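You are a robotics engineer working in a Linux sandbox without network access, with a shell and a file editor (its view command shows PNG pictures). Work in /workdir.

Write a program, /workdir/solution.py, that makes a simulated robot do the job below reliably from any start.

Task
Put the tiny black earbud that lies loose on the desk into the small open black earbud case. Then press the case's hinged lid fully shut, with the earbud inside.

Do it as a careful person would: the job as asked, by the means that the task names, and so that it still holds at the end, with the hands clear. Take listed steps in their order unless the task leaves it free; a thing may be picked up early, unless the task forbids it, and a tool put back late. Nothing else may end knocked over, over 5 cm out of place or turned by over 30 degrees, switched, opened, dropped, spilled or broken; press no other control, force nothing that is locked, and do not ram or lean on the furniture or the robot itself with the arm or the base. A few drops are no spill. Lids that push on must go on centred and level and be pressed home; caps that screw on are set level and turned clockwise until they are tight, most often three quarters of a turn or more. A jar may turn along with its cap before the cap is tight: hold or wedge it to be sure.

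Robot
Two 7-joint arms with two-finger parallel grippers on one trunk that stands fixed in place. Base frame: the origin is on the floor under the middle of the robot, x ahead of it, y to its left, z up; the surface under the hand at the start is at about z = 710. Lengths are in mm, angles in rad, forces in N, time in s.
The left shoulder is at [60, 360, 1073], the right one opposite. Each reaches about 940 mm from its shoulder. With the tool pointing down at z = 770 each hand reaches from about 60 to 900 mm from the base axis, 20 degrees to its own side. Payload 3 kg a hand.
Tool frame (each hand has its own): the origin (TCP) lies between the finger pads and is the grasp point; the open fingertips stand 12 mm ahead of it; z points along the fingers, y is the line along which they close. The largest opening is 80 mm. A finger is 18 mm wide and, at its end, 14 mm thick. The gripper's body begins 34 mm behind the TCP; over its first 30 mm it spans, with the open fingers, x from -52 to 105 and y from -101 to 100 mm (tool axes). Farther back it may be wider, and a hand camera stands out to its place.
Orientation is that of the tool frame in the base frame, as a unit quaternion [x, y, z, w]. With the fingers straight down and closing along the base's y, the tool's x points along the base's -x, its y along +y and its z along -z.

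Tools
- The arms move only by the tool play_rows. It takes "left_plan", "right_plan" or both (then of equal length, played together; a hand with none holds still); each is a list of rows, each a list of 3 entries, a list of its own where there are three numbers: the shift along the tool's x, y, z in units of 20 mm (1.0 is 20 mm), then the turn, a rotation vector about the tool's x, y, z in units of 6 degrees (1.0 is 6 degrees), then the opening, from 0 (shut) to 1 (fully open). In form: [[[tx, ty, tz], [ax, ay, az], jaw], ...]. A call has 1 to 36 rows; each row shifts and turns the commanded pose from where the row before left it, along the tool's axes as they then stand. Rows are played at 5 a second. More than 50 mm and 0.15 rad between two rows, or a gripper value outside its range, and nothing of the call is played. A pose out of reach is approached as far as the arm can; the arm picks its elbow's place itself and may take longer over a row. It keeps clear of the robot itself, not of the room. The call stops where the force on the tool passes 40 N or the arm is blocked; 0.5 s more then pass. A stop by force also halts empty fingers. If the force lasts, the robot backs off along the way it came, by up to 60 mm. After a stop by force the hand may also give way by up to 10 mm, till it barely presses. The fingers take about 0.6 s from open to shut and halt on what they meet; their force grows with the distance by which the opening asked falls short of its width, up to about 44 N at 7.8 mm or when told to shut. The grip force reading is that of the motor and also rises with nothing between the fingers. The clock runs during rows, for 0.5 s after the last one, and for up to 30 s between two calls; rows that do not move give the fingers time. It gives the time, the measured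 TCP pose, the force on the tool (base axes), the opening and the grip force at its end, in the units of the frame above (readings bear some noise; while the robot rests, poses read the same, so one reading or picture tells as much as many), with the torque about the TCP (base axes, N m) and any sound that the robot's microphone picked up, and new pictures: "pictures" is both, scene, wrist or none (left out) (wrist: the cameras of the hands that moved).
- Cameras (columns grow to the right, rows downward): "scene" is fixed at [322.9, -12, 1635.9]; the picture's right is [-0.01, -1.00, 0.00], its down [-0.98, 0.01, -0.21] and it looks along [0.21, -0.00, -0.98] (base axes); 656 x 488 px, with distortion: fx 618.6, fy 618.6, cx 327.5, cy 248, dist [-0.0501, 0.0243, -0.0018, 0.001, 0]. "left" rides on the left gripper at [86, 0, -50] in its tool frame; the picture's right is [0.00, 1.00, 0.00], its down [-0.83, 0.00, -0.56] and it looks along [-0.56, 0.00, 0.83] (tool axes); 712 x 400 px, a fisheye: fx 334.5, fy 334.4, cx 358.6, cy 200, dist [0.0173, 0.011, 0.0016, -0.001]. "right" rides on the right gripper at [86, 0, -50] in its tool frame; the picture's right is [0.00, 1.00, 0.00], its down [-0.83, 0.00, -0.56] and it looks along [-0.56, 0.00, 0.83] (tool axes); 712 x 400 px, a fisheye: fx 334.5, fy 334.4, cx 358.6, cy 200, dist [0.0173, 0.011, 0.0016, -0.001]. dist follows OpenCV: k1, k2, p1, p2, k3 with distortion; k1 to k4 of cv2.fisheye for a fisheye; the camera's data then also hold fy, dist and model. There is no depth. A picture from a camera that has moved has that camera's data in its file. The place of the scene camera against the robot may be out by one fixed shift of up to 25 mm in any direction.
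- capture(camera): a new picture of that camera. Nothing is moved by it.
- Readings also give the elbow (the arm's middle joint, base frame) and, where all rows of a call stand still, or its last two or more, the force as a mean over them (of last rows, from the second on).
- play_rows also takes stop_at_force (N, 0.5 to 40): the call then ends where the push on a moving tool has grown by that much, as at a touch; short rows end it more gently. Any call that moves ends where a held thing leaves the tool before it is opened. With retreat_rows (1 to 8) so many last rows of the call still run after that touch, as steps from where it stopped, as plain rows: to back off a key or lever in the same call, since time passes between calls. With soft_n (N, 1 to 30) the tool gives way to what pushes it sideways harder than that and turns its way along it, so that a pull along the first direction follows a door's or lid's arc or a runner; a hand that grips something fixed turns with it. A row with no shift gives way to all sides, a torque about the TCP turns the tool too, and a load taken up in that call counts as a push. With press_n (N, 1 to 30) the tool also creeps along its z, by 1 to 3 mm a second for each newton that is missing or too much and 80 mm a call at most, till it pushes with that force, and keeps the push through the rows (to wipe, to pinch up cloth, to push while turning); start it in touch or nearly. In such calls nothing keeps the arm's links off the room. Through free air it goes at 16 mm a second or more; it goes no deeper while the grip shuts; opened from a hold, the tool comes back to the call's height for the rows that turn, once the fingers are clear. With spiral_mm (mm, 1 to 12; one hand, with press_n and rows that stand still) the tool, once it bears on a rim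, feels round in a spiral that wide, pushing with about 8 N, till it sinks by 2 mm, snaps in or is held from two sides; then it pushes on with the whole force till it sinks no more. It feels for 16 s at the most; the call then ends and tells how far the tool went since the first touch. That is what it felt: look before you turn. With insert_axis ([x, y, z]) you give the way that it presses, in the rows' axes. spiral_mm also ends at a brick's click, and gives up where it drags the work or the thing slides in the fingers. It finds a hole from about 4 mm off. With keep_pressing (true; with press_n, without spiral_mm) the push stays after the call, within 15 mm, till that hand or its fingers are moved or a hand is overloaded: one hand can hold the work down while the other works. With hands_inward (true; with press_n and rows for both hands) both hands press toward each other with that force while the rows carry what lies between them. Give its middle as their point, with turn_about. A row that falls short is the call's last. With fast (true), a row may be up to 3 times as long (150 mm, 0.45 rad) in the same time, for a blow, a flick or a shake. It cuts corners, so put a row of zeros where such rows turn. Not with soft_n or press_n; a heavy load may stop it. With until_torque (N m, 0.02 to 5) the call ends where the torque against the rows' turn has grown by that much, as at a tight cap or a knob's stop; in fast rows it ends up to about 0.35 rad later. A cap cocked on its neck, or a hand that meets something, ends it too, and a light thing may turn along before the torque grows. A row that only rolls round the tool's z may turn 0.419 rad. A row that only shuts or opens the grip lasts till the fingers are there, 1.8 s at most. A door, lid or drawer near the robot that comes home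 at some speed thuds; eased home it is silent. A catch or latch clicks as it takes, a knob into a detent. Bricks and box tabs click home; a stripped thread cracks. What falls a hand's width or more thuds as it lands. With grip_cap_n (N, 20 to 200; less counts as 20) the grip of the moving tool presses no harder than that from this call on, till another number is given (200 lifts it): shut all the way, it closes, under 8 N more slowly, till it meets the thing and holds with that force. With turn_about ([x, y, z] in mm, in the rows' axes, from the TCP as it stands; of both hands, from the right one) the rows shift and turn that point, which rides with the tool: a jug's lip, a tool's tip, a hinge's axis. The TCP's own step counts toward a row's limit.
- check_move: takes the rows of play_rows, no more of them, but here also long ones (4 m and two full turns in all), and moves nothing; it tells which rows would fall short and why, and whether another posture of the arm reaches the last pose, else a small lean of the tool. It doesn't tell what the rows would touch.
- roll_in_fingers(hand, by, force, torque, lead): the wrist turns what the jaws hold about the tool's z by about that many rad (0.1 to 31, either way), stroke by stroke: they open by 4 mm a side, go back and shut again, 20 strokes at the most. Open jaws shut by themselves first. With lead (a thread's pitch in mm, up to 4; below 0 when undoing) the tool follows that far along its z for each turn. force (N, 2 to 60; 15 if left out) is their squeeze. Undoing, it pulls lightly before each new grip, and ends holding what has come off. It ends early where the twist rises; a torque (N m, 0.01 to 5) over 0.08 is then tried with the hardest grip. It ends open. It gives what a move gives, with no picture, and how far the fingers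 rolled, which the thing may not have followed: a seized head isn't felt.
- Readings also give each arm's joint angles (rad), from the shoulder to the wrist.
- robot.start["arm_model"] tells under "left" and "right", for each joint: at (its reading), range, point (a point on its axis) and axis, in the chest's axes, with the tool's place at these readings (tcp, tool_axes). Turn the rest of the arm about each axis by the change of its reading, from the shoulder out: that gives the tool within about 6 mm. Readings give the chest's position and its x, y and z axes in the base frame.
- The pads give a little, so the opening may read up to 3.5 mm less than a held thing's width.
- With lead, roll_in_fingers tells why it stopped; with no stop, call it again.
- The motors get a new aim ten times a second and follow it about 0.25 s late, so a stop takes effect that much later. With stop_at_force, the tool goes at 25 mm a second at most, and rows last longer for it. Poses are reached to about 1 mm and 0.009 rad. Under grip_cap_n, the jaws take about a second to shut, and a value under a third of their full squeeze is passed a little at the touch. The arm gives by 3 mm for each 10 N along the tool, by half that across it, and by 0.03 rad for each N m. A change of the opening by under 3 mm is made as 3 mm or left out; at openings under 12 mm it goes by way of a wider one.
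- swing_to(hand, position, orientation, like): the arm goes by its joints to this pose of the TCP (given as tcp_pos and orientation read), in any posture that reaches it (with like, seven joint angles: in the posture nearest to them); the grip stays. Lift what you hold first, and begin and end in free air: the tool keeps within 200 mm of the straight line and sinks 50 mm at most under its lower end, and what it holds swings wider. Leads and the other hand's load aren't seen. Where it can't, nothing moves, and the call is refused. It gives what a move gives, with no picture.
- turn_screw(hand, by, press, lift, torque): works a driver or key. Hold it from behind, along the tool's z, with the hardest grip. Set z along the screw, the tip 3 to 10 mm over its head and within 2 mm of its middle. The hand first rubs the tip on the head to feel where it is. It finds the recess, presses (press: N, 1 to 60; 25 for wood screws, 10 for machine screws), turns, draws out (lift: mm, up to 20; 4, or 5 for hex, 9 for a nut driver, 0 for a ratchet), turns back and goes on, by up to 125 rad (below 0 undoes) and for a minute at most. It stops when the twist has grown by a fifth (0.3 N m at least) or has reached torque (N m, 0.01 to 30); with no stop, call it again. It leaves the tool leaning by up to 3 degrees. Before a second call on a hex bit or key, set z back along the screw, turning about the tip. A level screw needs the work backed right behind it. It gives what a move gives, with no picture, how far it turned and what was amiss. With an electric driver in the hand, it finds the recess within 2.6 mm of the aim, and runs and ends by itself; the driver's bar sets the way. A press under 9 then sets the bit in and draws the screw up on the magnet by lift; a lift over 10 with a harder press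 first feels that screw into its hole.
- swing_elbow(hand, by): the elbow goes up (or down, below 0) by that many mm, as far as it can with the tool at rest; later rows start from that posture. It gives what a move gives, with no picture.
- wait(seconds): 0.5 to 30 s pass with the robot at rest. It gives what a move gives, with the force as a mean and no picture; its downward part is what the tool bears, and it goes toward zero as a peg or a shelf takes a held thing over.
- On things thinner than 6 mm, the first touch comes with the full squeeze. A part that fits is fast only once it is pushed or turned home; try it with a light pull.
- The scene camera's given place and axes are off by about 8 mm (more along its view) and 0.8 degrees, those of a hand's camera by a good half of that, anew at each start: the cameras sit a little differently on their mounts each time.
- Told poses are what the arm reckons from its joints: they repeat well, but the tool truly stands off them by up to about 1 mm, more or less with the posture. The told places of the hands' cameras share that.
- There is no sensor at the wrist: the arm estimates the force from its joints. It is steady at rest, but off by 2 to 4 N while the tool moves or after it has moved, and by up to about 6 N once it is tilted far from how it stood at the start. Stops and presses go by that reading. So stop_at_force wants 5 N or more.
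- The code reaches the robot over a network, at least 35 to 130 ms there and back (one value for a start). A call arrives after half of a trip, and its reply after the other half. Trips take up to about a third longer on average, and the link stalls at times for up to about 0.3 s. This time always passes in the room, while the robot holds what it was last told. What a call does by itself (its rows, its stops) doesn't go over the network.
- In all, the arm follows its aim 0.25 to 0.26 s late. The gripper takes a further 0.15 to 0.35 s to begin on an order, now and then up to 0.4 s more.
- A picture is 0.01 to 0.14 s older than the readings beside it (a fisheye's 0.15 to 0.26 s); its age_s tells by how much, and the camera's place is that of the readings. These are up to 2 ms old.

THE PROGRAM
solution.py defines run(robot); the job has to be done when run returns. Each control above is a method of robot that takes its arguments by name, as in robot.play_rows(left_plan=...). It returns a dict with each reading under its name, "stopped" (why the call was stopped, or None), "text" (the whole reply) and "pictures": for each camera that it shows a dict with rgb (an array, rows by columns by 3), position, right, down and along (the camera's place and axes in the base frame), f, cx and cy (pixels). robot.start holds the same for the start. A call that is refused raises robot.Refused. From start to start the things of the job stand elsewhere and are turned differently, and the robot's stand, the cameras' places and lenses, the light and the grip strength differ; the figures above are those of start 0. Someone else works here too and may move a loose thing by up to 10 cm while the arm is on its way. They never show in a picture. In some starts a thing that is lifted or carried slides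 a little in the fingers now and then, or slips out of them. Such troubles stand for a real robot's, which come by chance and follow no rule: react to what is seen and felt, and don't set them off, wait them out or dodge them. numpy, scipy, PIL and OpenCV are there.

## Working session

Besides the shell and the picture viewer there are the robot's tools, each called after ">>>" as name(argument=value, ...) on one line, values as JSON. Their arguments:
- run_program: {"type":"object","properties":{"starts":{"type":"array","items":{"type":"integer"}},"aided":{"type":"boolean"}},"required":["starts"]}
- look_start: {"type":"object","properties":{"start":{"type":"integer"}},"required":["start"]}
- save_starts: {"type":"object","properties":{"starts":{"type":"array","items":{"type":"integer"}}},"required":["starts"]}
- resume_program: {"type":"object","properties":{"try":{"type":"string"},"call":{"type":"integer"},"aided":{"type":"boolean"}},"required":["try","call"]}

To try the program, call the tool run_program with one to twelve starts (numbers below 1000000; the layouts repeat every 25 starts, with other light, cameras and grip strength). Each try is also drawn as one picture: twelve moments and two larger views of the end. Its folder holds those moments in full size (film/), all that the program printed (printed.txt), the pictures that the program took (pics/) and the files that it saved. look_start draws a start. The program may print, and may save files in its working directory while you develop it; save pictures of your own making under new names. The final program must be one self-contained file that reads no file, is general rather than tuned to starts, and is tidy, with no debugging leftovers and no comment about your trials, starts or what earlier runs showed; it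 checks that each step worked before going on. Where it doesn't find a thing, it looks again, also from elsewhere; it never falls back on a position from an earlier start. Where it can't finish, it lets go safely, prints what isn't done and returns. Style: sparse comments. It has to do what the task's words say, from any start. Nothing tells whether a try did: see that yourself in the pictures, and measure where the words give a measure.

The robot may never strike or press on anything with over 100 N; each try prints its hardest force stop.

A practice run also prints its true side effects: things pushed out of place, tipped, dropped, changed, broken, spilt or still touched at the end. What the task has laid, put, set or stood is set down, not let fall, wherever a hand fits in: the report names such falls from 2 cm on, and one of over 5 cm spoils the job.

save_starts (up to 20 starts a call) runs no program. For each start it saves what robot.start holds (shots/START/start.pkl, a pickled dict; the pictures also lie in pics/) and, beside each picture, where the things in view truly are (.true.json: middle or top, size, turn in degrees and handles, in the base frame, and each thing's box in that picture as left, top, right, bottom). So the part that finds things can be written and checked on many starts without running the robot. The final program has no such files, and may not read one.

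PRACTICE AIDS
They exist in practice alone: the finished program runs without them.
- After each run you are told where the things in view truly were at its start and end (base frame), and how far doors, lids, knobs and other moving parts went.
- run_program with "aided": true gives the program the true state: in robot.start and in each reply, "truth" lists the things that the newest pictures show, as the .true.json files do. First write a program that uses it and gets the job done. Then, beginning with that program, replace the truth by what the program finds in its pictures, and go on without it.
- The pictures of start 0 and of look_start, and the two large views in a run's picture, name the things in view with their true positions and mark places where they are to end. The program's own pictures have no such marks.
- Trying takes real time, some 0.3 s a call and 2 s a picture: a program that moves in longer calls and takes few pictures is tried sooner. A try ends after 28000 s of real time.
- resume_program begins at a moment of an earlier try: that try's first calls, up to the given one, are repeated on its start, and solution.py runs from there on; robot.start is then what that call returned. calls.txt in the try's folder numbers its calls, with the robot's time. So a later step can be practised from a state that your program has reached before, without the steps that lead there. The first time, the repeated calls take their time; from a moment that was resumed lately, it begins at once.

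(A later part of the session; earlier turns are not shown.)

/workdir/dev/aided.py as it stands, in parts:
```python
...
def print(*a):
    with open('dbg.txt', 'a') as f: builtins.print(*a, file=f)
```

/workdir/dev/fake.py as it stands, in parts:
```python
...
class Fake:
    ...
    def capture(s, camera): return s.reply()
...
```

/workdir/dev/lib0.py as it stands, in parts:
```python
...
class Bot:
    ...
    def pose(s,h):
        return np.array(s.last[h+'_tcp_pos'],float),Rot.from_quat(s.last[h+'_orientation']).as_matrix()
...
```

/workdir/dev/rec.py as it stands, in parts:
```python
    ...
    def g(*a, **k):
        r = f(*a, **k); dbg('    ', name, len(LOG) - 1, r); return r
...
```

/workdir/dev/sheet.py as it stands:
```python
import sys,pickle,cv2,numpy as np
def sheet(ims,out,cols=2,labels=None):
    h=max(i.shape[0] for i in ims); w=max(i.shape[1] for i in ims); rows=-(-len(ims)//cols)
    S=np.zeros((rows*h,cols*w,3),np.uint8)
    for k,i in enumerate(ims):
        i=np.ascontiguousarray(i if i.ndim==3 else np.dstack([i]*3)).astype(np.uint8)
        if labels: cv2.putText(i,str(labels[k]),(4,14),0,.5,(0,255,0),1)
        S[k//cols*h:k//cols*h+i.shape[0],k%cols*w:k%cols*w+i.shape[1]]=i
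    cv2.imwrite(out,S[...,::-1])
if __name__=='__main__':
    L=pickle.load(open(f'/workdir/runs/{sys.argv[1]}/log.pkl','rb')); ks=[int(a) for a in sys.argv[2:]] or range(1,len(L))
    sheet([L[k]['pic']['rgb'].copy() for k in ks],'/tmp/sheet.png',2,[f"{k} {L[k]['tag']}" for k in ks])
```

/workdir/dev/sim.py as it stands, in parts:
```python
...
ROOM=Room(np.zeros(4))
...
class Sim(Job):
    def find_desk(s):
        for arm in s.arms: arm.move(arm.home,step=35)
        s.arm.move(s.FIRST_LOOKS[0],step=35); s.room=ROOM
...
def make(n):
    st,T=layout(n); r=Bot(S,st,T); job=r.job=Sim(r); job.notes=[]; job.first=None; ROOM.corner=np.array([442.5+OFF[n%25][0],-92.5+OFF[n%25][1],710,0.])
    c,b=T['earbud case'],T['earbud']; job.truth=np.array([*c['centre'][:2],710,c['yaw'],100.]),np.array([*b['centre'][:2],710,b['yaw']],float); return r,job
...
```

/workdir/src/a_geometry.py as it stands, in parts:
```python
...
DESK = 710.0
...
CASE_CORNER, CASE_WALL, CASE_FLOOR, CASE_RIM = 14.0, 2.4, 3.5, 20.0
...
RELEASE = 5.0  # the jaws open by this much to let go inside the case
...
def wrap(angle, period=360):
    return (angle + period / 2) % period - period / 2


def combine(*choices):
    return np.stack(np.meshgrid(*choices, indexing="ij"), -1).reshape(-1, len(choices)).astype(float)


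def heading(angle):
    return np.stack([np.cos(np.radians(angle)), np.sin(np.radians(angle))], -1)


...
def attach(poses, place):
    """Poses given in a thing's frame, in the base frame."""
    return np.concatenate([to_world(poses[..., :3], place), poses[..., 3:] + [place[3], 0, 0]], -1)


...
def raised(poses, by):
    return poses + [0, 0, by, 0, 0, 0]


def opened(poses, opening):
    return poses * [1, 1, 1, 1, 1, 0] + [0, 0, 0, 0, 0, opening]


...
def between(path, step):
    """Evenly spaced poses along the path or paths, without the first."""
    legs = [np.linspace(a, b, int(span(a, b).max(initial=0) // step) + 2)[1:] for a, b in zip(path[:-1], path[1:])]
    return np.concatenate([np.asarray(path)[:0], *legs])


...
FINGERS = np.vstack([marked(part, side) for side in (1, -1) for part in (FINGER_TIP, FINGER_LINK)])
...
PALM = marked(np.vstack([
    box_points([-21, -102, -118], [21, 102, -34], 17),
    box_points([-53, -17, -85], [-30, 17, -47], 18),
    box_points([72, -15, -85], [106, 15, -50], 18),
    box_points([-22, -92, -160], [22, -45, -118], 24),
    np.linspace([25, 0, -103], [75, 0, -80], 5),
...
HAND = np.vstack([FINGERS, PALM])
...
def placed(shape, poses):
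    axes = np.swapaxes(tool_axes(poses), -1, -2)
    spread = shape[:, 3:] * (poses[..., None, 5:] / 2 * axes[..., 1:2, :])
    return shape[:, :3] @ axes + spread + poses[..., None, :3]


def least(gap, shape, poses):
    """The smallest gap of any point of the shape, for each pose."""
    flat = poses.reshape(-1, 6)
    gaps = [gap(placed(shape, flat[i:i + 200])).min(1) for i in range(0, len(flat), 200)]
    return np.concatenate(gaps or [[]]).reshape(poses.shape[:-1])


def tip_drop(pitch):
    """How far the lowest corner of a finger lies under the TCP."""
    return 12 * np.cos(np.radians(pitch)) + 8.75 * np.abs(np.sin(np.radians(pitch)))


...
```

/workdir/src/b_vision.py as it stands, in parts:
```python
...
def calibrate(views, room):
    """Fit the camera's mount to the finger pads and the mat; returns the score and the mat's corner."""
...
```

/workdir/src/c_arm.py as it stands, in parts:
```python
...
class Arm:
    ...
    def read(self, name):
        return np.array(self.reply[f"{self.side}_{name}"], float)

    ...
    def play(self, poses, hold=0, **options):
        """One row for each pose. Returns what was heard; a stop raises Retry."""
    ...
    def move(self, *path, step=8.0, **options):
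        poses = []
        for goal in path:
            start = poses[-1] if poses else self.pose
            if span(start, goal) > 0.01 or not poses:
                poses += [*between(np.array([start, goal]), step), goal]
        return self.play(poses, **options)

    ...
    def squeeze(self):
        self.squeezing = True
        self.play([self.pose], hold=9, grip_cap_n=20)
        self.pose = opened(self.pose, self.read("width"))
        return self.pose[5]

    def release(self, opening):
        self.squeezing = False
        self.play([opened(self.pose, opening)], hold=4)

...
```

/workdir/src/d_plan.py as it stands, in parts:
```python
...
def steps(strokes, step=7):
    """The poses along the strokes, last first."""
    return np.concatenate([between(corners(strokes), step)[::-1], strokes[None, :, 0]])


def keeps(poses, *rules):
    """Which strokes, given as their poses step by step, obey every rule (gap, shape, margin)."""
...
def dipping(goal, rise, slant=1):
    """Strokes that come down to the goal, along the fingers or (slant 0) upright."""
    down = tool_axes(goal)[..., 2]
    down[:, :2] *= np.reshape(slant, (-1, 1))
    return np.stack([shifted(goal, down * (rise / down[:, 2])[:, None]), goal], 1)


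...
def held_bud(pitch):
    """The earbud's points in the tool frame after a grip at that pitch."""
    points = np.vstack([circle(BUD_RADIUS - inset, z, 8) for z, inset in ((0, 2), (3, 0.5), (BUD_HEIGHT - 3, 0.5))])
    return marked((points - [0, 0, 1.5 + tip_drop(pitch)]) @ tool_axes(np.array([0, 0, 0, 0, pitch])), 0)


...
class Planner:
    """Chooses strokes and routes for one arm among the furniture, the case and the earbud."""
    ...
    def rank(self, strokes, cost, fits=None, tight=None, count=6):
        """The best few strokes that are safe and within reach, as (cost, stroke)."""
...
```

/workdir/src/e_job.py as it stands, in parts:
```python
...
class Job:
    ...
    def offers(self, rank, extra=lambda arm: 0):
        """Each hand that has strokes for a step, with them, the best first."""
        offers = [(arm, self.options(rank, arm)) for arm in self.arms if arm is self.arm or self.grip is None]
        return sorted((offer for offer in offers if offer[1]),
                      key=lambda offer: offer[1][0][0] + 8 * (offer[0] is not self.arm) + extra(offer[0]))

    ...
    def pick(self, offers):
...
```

```bash
cd /workdir/dev; cat > t12.py <<'E'
from sim import *
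import functools
@functools.cache
def ins(width):
    out=[]
    for pitch in range(-48,49,6):
        cargo=held_bud(np.clip(pitch,-20,20)*0.5)
        left=combine(range(0,360,5),[pitch],(0,-6,6,-12,12))
        for fall,across in combine((1,3,5,8,11,14),(0,-2,2,-4,4)):
            yaw,p,along=left.T
            if not len(left): break
            goal=np.c_[np.zeros((len(left),3)),yaw,p,np.full(len(left),width)]; pts=placed(cargo,goal)
            goal[:,:2]=np.c_[along,0*along+across]-pts[...,:2].mean(1); goal[:,2]=CASE_FLOOR+fall+np.maximum(tip_drop(p)+1.5,-pts[...,2].min(1))
            st=dipping(goal,max(CASE_RIM+11-CASE_FLOOR-fall,6))
            fit=keeps(steps(st),(open_case_gap,FINGERS,2),(open_case_gap,cargo,.8),(open_case_gap,PALM,4))
            fit[fit]=keeps(steps(opened(st[fit],width+RELEASE)),(open_case_gap,FINGERS,.7))
            out+=[(s,fall) for s in st[fit]]; left=left[~fit]
    return np.array([o[0] for o in out]),np.array([o[1] for o in out])
for w in (14,17):
    st,f=ins(w); g=st[:,1]
    print('width',w)
    for y in range(0,360,15): print(y,' '.join('%2d'%f[(g[:,3]==y)&(g[:,4]==p)].min() if ((g[:,3]==y)&(g[:,4]==p)).any() else ' .' for p in range(-48,49,6))) if w==14 or y in(75,90,105,270) else 0
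st,f=ins(14)
for n in range(25):
    r,job=make(n); job.find_desk(); case,bud=job.truth; o=[]
    for arm in job.arms:
        P=Planner(arm,ROOM,case,None,(0,14))
        for lim in (5,11):
            k=f<=lim; e=P.rank(attach(st[k],case),(st[k,1,4]/20)**2,tight=3,count=1)
            o.append('%s%d: '%(arm.side[0],lim)+('r%.0f p%.0f'%(least(ROOM.gap,HAND,between(e[0][1],5)).min(),e[0][1][1,4]) if e else '-'))
    print(n,o,flush=True)
E
OMP_NUM_THREADS=1 python t12.py
```

```text
width 14
0  .  .  .  .  .  .  .  .  .  .  .  .  .  .  .  .  .
15  .  .  .  .  .  .  .  .  .  .  .  .  .  .  .  .  .
30  .  .  .  .  .  .  .  .  .  .  .  .  .  .  .  .  .
45  .  .  .  .  .  .  .  .  .  .  .  .  .  .  .  .  .
60  .  .  .  .  .  .  .  .  .  .  .  .  .  .  .  .  .
75 11 11 14 14 14 14 14  .  .  .  .  .  .  .  .  .  .
90  8  5  3  1  1  1  1  1  1 11 11 14  .  .  .  .  .
105 11 11 14 14 14 14 14  .  .  .  .  .  .  .  .  .  .
120  .  .  .  .  .  .  .  .  .  .  .  .  .  .  .  .  .
135  .  .  .  .  .  .  .  .  .  .  .  .  .  .  .  .  .
150  .  .  .  .  .  .  .  .  .  .  .  .  .  .  .  .  .
165  .  .  .  .  .  .  .  .  .  .  .  .  .  .  .  .  .
180  .  .  .  .  .  .  .  .  .  .  .  .  .  .  .  .  .
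195  .  .  .  .  .  .  .  .  .  .  .  .  .  .  .  .  .
210  .  .  .  .  .  .  .  .  .  .  .  .  .  .  .  .  .
225  .  .  .  .  .  .  .  .  .  .  .  .  .  .  .  .  .
240  .  .  .  .  .  .  .  .  .  .  .  .  .  .  .  .  .
255  .  .  .  .  .  .  .  .  .  . 14 14 14 14 14 11 11
270  .  .  .  .  . 14 11 11  1  1  1  1  1  1  3  5  8
285  .  .  .  .  .  .  .  .  .  . 14 14 14 14 14 11 11
300  .  .  .  .  .  .  .  .  .  .  .  .  .  .  .  .  .
315  .  .  .  .  .  .  .  .  .  .  .  .  .  .  .  .  .
330  .  .  .  .  .  .  .  .  .  .  .  .  .  .  .  .  .
345  .  .  .  .  .  .  .  .  .  .  .  .  .  .  .  .  .
width 17
75 14 11 14 14 14 14 14  .  .  .  .  .  .  .  .  .  .
90  8  5  5  3  1  1  1  1  3 11 11 14  .  .  .  .  .
105 14 11 14 14 14 14 14  .  .  .  .  .  .  .  .  .  .
270  .  .  .  .  . 14 11 11  3  1  1  1  1  3  5  5  8
0 ['r5: -', 'r11: r26 p-6', 'l5: -', 'l11: r23 p6']
1 ['r5: -', 'r11: -', 'l5: -', 'l11: -']
2 ['r5: -', 'r11: -', 'l5: -', 'l11: -']
3 ['r5: -', 'r11: -', 'l5: -', 'l11: -']
4 ['r5: -', 'r11: -', 'l5: -', 'l11: -']
5 ['r5: -', 'r11: -', 'l5: -', 'l11: -']
6 ['r5: r25 p-18', 'r11: r25 p-18', 'l5: r25 p18', 'l11: r25 p18']
7 ['r5: r28 p6', 'r11: r28 p6', 'l5: -', 'l11: r35 p0']
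8 ['r5: -', 'r11: -', 'l5: -', 'l11: -']
9 ['r5: -', 'r11: r17 p-12', 'l5: -', 'l11: r8 p6']
10 ['r5: r23 p-12', 'r11: r23 p-12', 'l5: r9 p42', 'l11: r23 p48']
11 ['r5: -', 'r11: -', 'l5: -', 'l11: -']
12 ['r5: r10 p6', 'r11: r23 p0', 'l5: -', 'l11: r23 p0']
13 ['r5: r26 p-12', 'r11: r26 p-12', 'l5: r25 p12', 'l11: r25 p12']
14 ['r5: -', 'r11: r3 p0', 'l5: -', 'l11: r8 p48']
15 ['r5: -', 'r11: r19 p-6', 'l5: -', 'l11: r19 p6']
16 ['r5: -', 'r11: -', 'l5: -', 'l11: -']
17 ['r5: r25 p18', 'r11: r25 p18', 'l5: r25 p18', 'l11: r25 p18']
18 ['r5: -', 'r11: -', 'l5: -', 'l11: -']
19 ['r5: r6 p6', 'r11: r8 p0', 'l5: -', 'l11: -']
20 ['r5: -', 'r11: -', 'l5: -', 'l11: -']
21 ['r5: -', 'r11: -', 'l5: -', 'l11: -']
22 ['r5: r16 p-42', 'r11: r20 p-48', 'l5: r16 p-42', 'l11: r20 p-48']
23 ['r5: r24 p-18', 'r11: r24 p-18', 'l5: r25 p-18', 'l11: r25 p-18']
24 ['r5: r75 p0', 'r11: r62 p6', 'l5: r31 p6', 'l11: r31 p6']
```

```bash
cd /workdir; cat > dev/x_drop.py <<'E'

def run(robot):
    np.set_printoptions(suppress=True, precision=1)
    out = open('dbg.txt', 'w')
    job = Job(robot); job.find_desk(); job.calibrate(); arm = job.arm
    def truth():
        for cam in ('right', 'scene'):
            for t in robot.capture(camera=cam)['truth']:
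                if t['name'] == 'earbud': return np.array([*t['centre'], t['yaw']], float), t
    spot = np.array([575., -30 - 50 + 10])
    job.pick(job.offers(Planner.picks)[:1]); first = True
    Y = arm.pose[3] - wrap(arm.pose[3], 180); z0 = DESK + 1.5 + 12
    def over(b, yaw, z, o): return np.array([*b[:2], z, yaw, 0, o])
    for trial, (extra, cap, fall) in enumerate([(5, 20, 17), (15, 20, 17), (40, 20, 17), (5, 200, 17), (5, 20, 10)] * 9):
        w = arm.read('width')
        arm.move(over(spot, arm.pose[3], z0 + 25, w), over(spot, Y, z0 + fall, w), hold=1)
        b0, _ = truth()
        arm.squeezing = False
        arm.play([opened(arm.pose, w + extra)], hold=4, grip_cap_n=cap)
        arm.move(over(spot, Y, z0 + 30, 46))
        b, t = truth()
        print(trial, extra, cap, fall, 'w', w, 'from', b0 - [*spot, 710, 0], 'to', b - [*spot, 710, 0], t.get('size'), {k: v for k, v in t.items() if k not in ('name', 'centre', 'yaw', 'size', 'box')}, file=out, flush=True)
        for k in range(4):
            if b[2] < 716.5 : break
            way = heading(Y + 90 * (k % 2) + (180 if np.dot(heading(Y + 90 * (k % 2)), b[:2] - spot) > 0 else 0))
            h = DESK + 12 + (13.5 if b[2] > 718 else 11)
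            arm.move(over(b[:2] - 27 * way, Y, z0 + 30, 12), over(b[:2] - 27 * way, Y, h, 0), hold=2)
            arm.move(over(b[:2] + 3 * way, Y, h, 0), step=4)
            arm.move(over(b[:2], Y, z0 + 30, 46)); b, t = truth(); print('    brushed', way, b - [*spot, 710, 0], file=out, flush=True)
        yaw = Y + wrap(b[3] - Y, 180 if abs(wrap(b[3] - Y, 180)) < 60 else 90)
        arm.move(over(b, yaw, z0 + 30, 46), over(b, yaw, z0, 46)); arm.squeeze()
        arm.move(raised(arm.pose, 25))
        if np.linalg.norm(b[:2] - spot) > 60 or arm.read('width') < 9: break
E
cat src/a_geometry.py src/b_vision.py src/c_arm.py src/d_plan.py src/e_job.py dev/x_drop.py > solution.py
```

```text
(no output)
```

>>> run_program(starts=[24], aided=true)

```text
start 24: the program crashed; ended at 147 s after 81 calls; force stops 1, the hardest at 40 N; side effects: none; picture: runs/021_start24/film.png
truly, at the start (base frame, mm): earbud middle [576.0, -40.0, 716.0], turned -55.0 degrees; earbud case middle [505.0, -117.0, 720.0], turned -12.0 degrees; earbud case lid middle [511.0, -90.0, 747.0], turned to 100.0 degrees (shut 0.0, open 100.0); microphone forearm middle [656.0, 190.0, 884.0], turned to -0.0 degrees (shut -40.0, open 60.0); microphone mute button middle [571.0, 90.0, 893.0], slid to -0.0 (shut 0.0, open 2.0); microphone middle [564.0, 74.0, 860.0], turned to -0.0 degrees (shut -10.0, open 45.0); microphone arm middle [585.0, 196.0, 813.0], turned to 0.0 degrees (shut -50.0, open 15.0); left ctrl key middle [556.0, -346.0, 729.0], slid to -0.0 (shut 0.0, open 3.0); sys key middle [556.0, -370.0, 729.0], slid to -0.0 (shut 0.0, open 3.0); steel tumbler middle [761.0, -44.0, 796.0], turned -90.0 degrees; left shift key middle [575.0, -355.0, 730.0],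 slid to -0.0 (shut 0.0, open 3.0); left alt key middle [556.0, -393.0, 729.0], slid to -0.0 (shut 0.0, open 3.0); caps key middle [594.0, -351.0, 731.0], slid to -0.0 (shut 0.0, open 3.0); z key middle [575.0, -386.0, 730.0], slid to -0.0 (shut 0.0, open 3.0); headset middle [650.0, 335.0, 801.0], turned -90.0 degrees; a key middle [594.0, -377.0, 731.0], slid to -0.0 (shut 0.0, open 3.0)
truly, at the end (base frame, mm): earbud case middle [504.0, -117.0, 720.0], turned -11.0 degrees; earbud case lid middle [510.0, -90.0, 747.0], turned to 100.0 degrees (shut 0.0, open 100.0); steel tumbler middle [761.0, -44.0, 796.0], turned -90.0 degrees; microphone middle [577.0, 107.0, 860.0], turned to 0.0 degrees (shut -10.0, open 45.0); microphone mute button middle [581.0, 125.0, 893.0], slid to -0.0 (shut 0.0, open 2.0); left ctrl key middle [556.0, -346.0, 729.0], slid to -0.0 (shut 0.0, open 3.0); tick key middle [632.0, -344.0, 733.0], slid to -0.0 (shut 0.0, open 3.0); tab key middle [613.0, -348.0, 732.0], slid to -0.0 (shut 0.0, open 3.0); caps key middle [594.0, -351.0, 731.0], slid to -0.0 (shut 0.0, open 3.0); left shift key middle [575.0, -355.0, 730.0], slid to -0.0 (shut 0.0, open 3.0); esc key middle [651.0, -344.0, 734.0], slid to -0.0 (shut 0.0, open 3.0); brown phone middle [807.0, -209.0, 828.0], turned 1.0 degrees; one key middle [632.0, -363.0, 733.0], slid to -0.0 (shut 0.0, open 3.0); sys key middle [556.0, -370.0, 729.0], slid to -0.0 (shut 0.0, open 3.0); function one key middle [651.0, -363.0, 734.0], slid to -0.0 (shut 0.0, open 3.0); q key middle [613.0, -372.0, 732.0], slid to -0.0 (shut 0.0, open 3.0)
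truly, parts that move: earbud case lid turns from 0 (shut) to 100 (open) degrees: 100 at the start, 100 to 100 on the way, 100 at the end; microphone forearm turns from -40 (shut) to 60 (open) degrees: -0 at the start, -0 to -0 on the way, -0 at the end; microphone mute button slides from 0 (shut) to 2 (open) mm: -0 at the start, -0 to -0 on the way, -0 at the end; microphone turns from -10 (shut) to 45 (open) degrees: -0 at the start, -7.2 to 2.2 on the way, 0 at the end; microphone arm turns from -50 (shut) to 15 (open) degrees: 0 at the start, 0 to 0 on the way, 0 at the end; left ctrl key slides from 0 (shut) to 3 (open) mm: -0 at the start, -0 to -0 on the way, -0 at the end; sys key slides from 0 (shut) to 3 (open) mm: -0 at the start, -0 to -0 on the way, -0 at the end; left shift key slides from 0 (shut) to 3 (open) mm: -0 at the start, -0 to -0 on the way, -0 at the end
Traceback (most recent call last):
  File "solution.py", line 1450, in run
    arm.move(over(b, yaw, z0 + 30, 46), over(b, yaw, z0, 46)); arm.squeeze()
                                                               ~~~~~~~~~~~^^
  File "solution.py", line 633, in squeeze
    self.play([self.pose], hold=9, grip_cap_n=20)
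    ~~~~~~~~~^^^^^^^^^^^^^^^^^^^^^^^^^^^^^^^^^^^^
  File "solution.py", line 617, in play
    raise Retry(f"the arm stopped: {self.reply['stopped']}")
<run_path>.Retry: the arm stopped: stopped in row 1 (right hand): the force on the tool passed its limit at 40 N (the readings are from after the stop); the commanded pose is now the measured one
```

```bash
cd /workdir; cat runs/021_start24/dbg.txt | cut -c1-170
```

```text
0 5 20 17 w 21.6 from [  -4.   -6.   19. -112.] to [  -4.   -5.    6. -114.] [18.0, 15.0, 12.0] {'tilt': 0, 'foot_top_z': [710.0, 722.0]}
1 15 20 17 w 17.6 from [ -2.  -5.  21. -89.] to [ -3.   5.   6. -87.] [18.0, 15.0, 12.0] {'tilt': 0, 'foot_top_z': [710.0, 722.0]}
2 40 20 17 w 17.6 from [ -1.  -4.  22. -89.] to [  1.  -5.   6. -92.] [18.0, 15.0, 12.0] {'tilt': 0, 'foot_top_z': [710.0, 722.0]}
3 5 200 17 w 17.6 from [  0.  -4.  22. -90.] to [  0.  -2.   6. -95.] [18.0, 15.0, 12.0] {'tilt': 0, 'foot_top_z': [710.0, 722.0]}
4 5 20 10 w 17.6 from [ -1.  -3.  15. -91.] to [ -3.  -4.   6. -91.] [18.0, 15.0, 12.0] {'tilt': 0, 'foot_top_z': [710.0, 722.0]}
5 5 20 17 w 17.6 from [  0.  -2.  22. -90.] to [  1.  -1.   6. -88.] [18.0, 15.0, 12.0] {'tilt': 0, 'foot_top_z': [710.0, 722.0]}
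6 15 20 17 w 17.6 from [ -1.  -2.  23. -90.] to [   3.    3.    6. -112.] [18.0, 15.0, 12.0] {'tilt': 0, 'foot_top_z': [710.0, 722.0]}
7 40 20 17 w 17.6 from [ -4.  -3.  22. -90.] to [ -5.  -3.   6. -79.] [18.0, 15.0, 12.0] {'tilt': 0, 'foot_top_z': [710.0, 722.0]}
```

```bash
cd /workdir; cat > dev/x_drop.py <<'E'

def run(robot):
    np.set_printoptions(suppress=True, precision=1)
    out = open('dbg.txt', 'w')
    job = Job(robot); job.find_desk(); job.calibrate(); arm = job.arm
    def truth():
        for cam in ('right', 'scene'):
            for t in robot.capture(camera=cam)['truth']:
                if t['name'] == 'earbud': return np.array([*t['centre'], t['yaw']], float), t
    spot = np.array([580., -5])
    job.pick(job.offers(Planner.picks)[:1])
    Y = 90 + arm.pose[3] - wrap(arm.pose[3])
    def over(b, yaw, z, o, p=0): return np.array([*(b[:2] + heading(yaw) * 8 * np.sin(np.radians(p))), DESK + 1.5 + tip_drop(p) + z, yaw, p, o])
    arm.move(over(spot, arm.pose[3], 25, 14))
    for trial, (extra, p0, p1) in enumerate([(5, 0, 0), (5, -10, -18), (15, -10, -18), (5, 10, 18), (5, 0, 25), (5, 0, -25), (15, 0, 25), (15, 0, -25)] * 5):
        if trial:
            yaw = Y + wrap(b[3] - Y, 180)
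            if abs(yaw - Y) > 35:
                yaw = Y + wrap(b[3] - Y, 90); print('    wide', file=out)
            arm.move(over(b, yaw, 30, 46, p0), over(b, yaw, 0, 46, p0)); arm.squeeze()
            arm.move(raised(arm.pose, 25))
            if np.linalg.norm(b[:2] - spot) > 60 or arm.read('width') < 9: break
        w = arm.read('width')
        arm.move(over(spot, Y, 25, w, p1), over(spot, Y, 17, w, p1), hold=1)
        b0, t0 = truth()
        arm.release(w + extra)
        arm.move(over(spot, Y, 30, 46))
        b, t = truth()
        print(trial, extra, p0, p1, 'w', w, 'from', b0 - [*spot, 710, 0], t0['tilt'], 'to', b - [*spot, 710, 0], t['tilt'], t['foot_top_z'], file=out, flush=True)
        for k in range(4):
            if t['tilt'] < 20 or t['tilt'] > 160: break
            way = heading(Y + 90 * (k % 2) + (180 if np.dot(heading(Y + 90 * (k % 2)), b[:2] - spot) > 0 else 0))
            h = 12.5 if b[2] > 718 else 10
            arm.move(over(b[:2] - 27 * way, Y, 30, 12), over(b[:2] - 27 * way, Y, h, 0), hold=2)
            arm.move(over(b[:2] + 3 * way, Y, h, 0), step=4)
            arm.move(over(b[:2], Y, 30, 46)); b, t = truth(); print('    brushed', way, b - [*spot, 710, 0], t['tilt'], file=out, flush=True)
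E
cat src/a_geometry.py src/b_vision.py src/c_arm.py src/d_plan.py src/e_job.py dev/x_drop.py > solution.py
```

```text
(no output)
```

>>> run_program(starts=[6], aided=true)

```text
start 6: the program crashed; ended at 315 s after 170 calls; force stops 1, the hardest at 40 N; side effects: desk mat is still touched; earbud is still touched; picture: runs/022_start6/film.png
truly, at the start (base frame, mm): earbud middle [524.0, 9.0, 716.0], turned 24.0 degrees; earbud case middle [476.0, 72.0, 720.0], turned 16.0 degrees; earbud case lid middle [469.0, 98.0, 747.0], turned to 100.0 degrees (shut 0.0, open 100.0); microphone forearm middle [656.0, 290.0, 884.0], turned to -0.0 degrees (shut -40.0, open 60.0); microphone mute button middle [571.0, 191.0, 893.0], slid to -0.0 (shut 0.0, open 2.0); microphone arm middle [585.0, 296.0, 813.0], turned to 0.0 degrees (shut -50.0, open 15.0); microphone middle [564.0, 174.0, 860.0], turned to -0.0 degrees (shut -10.0, open 45.0); left ctrl key middle [556.0, -246.0, 729.0], slid to -0.0 (shut 0.0, open 3.0); left shift key middle [575.0, -255.0, 730.0], slid to -0.0 (shut 0.0, open 3.0); sys key middle [556.0, -270.0, 729.0], slid to -0.0 (shut 0.0, open 3.0); caps key middle [594.0, -251.0, 731.0], slid to -0.0 (shut 0.0, open 3.0); tab key middle [613.0, -248.0, 732.0], slid to -0.0 (shut 0.0, open 3.0); tick key middle [632.0, -243.0, 733.0], slid to -0.0 (shut 0.0, open 3.0); z key middle [575.0, -286.0, 730.0], slid to -0.0 (shut 0.0, open 3.0); left alt key middle [556.0, -293.0, 729.0], slid to -0.0 (shut 0.0, open 3.0); a key middle [594.0, -277.0, 731.0], slid to -0.0 (shut 0.0, open 3.0)
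truly, at the end (base frame, mm): earbud middle [580.0, -36.0, 719.0], turned 1.0 degrees; earbud case middle [476.0, 72.0, 720.0], turned 16.0 degrees; earbud case lid middle [469.0, 98.0, 747.0], turned to 100.0 degrees (shut 0.0, open 100.0); left ctrl key middle [556.0, -245.0, 729.0], slid to -0.0 (shut 0.0, open 3.0); tick key middle [632.0, -243.0, 733.0], slid to -0.0 (shut 0.0, open 3.0); tab key middle [613.0, -248.0, 732.0], slid to -0.0 (shut 0.0, open 3.0); caps key middle [594.0, -250.0, 731.0], slid to -0.0 (shut 0.0, open 3.0); steel tumbler middle [761.0, 56.0, 796.0], turned -90.0 degrees; esc key middle [651.0, -243.0, 734.0], slid to -0.0 (shut 0.0, open 3.0); left shift key middle [575.0, -255.0, 730.0], slid to -0.0 (shut 0.0, open 3.0); one key middle [632.0, -262.0, 733.0], slid to -0.0 (shut 0.0, open 3.0); sys key middle [556.0, -269.0, 729.0], slid to -0.0 (shut 0.0, open 3.0); function one key middle [651.0, -262.0, 734.0], slid to -0.0 (shut 0.0, open 3.0); q key middle [613.0, -271.0, 732.0], slid to -0.0 (shut 0.0, open 3.0); a key middle [594.0, -276.0, 731.0], slid to -0.0 (shut 0.0, open 3.0); z key middle [575.0, -286.0, 730.0], slid to -0.0 (shut 0.0, open 3.0)
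truly, parts that move: earbud case lid turns from 0 (shut) to 100 (open) degrees: 100 at the start, 100 to 100 on the way, 100 at the end; microphone forearm turns from -40 (shut) to 60 (open) degrees: -0 at the start, -0 to -0 on the way, -0 at the end; microphone mute button slides from 0 (shut) to 2 (open) mm: -0 at the start, -0 to -0 on the way, -0 at the end; microphone arm turns from -50 (shut) to 15 (open) degrees: 0 at the start, 0 to 0 on the way, 0 at the end; microphone turns from -10 (shut) to 45 (open) degrees: -0 at the start, -0 to -0 on the way, -0 at the end; left ctrl key slides from 0 (shut) to 3 (open) mm: -0 at the start, -0 to -0 on the way, -0 at the end; left shift key slides from 0 (shut) to 3 (open) mm: -0 at the start, -0 to -0 on the way, -0 at the end; sys key slides from 0 (shut) to 3 (open) mm: -0 at the start, -0 to -0 on the way, -0 at the end
Traceback (most recent call last):
  File "solution.py", line 1439, in run
    arm.move(over(b, yaw, 30, 46, p0), over(b, yaw, 0, 46, p0)); arm.squeeze()
                                                                 ~~~~~~~~~~~^^
  File "solution.py", line 633, in squeeze
    self.play([self.pose], hold=9, grip_cap_n=20)
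    ~~~~~~~~~^^^^^^^^^^^^^^^^^^^^^^^^^^^^^^^^^^^^
  File "solution.py", line 617, in play
    raise Retry(f"the arm stopped: {self.reply['stopped']}")
<run_path>.Retry: the arm stopped: stopped in row 1 (right hand): the force on the tool passed its limit at 40 N (the readings are from after the stop); the commanded pose is now the measured one
```

```bash
cd /workdir; cat runs/022_start6/dbg.txt | tr -s ' ' | cut -c1-170
```

```text
0 5 0 0 w 17.6 from [-1. -2. 23. 0.] 0 to [-1. 3. 6. 1.] 0 [710.0, 722.0]
 wide
1 5 -10 -18 w 17.6 from [-1. 0. 25. 0.] 8 to [-1. 3. 6. 0.] 0 [710.0, 722.0]
 wide
2 15 -10 -18 w 17.6 from [ 0. 0. 25. 0.] 8 to [0. 3. 7. 0.] 90 [710.0, 725.0]
 brushed [-0. -1.] [ 0. -17. 7. 0.] 90
 brushed [-1. 0.] [-27. -17. 7. 0.] 90
 brushed [0. 1.] [-27. 0. 7. 0.] 90
 brushed [ 1. -0.] [ 7. -1. 7. 0.] 90
 wide
3 5 10 18 w 17.6 from [ 0. 1. 25. 0.] 82 to [ -1. -20. 6. -44.] 180 [710.0, 722.0]
 wide
4 5 0 25 w 17.6 from [ 1. -1. 21. 0.] 156 to [ 0. -4. 6. 0.] 180 [710.0, 722.0]
 wide
5 5 0 -25 w 17.6 from [ 0. 0. 25. 0.] 155 to [0. 3. 6. 0.] 180 [710.0, 722.0]
 wide
6 15 0 25 w 17.6 from [ 0. 0. 26. 0.] 155 to [ 0. -25. 6. 0.] 0 [710.0, 722.0]
 wide
7 15 0 -25 w 17.6 from [ 0. 0. 26. 0.] 25 to [ 0. 31. 6. 0.] 180 [710.0, 722.0]
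 wide
8 5 0 0 w 17.6 from [ 0. 0. 23. 0.] 180 to [0. 0. 6. 0.] 180 [710.0, 722.0]
 wide
9 5 -10 -18 w 17.6 from [ 0. 1. 24. 0.] 172 to [3. 8. 7. 8.] 90 [710.0, 725.0]
 brushed [-0. -1.] [ 2. -11. 7. 0.] 90
 brushed [-1. 0.] [-36. -12. 7. 0.] 90
 brushed [0. 1.] [-36. 6. 7. 0.] 90
 brushed [ 1. -0.] [ 2. 5. 7. -1.] 90
 wide
10 15 -10 -18 w 17.6 from [ 1. 0. 26. 0.] 82 to [ 0. 27. 7. 3.] 90 [710.0, 725.0]
 brushed [-0. -1.] [0. 7. 7. 0.] 90
 brushed [ 1. -0.] [41. 8. 7. -1.] 90
 brushed [-0. -1.] [ 41. -12. 7. 0.] 90
 brushed [-1. 0.] [ 3. -12. 7. 0.] 90
 wide
11 5 10 18 w 17.6 from [ 0. 1. 23. 0.] 82 to [ 0. -9. 6. 1.] 180 [710.0, 722.0]
 wide
12 5 0 25 w 17.6 from [ 0. 0. 25. 0.] 155 to [ 0. -32. 8. 1.] 16 [710.0, 726.0]
 wide
```

```bash
cd /workdir; ls runs/022_start6/pics | head -20; cd dev; cat > s3.py <<'E'
from vl import *
fs=sorted(glob.glob('/workdir/runs/022_start6/pics/*right.png'))
ims=[cv2.resize((255*(cv2.imread(f)[170:370,260:460,::-1]/255.)**.6).astype(np.uint8),None,fx=1.3,fy=1.3) for f in fs[4:14:1]]
sheet(ims,'/workdir/dev_a.png',5,[f[-14:] for f in fs[4:14]])
E
python s3.py
```

```text
000_left.json
000_left.png
000_right.json
000_right.png
000_scene.json
000_scene.png
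006_right.json
006_right.png
010_right.json
010_right.png
014_right.json
014_right.png
018_right.json
018_right.png
027_right.json
027_right.png
030_right.json
030_right.png
037_right.json
037_right.png
```

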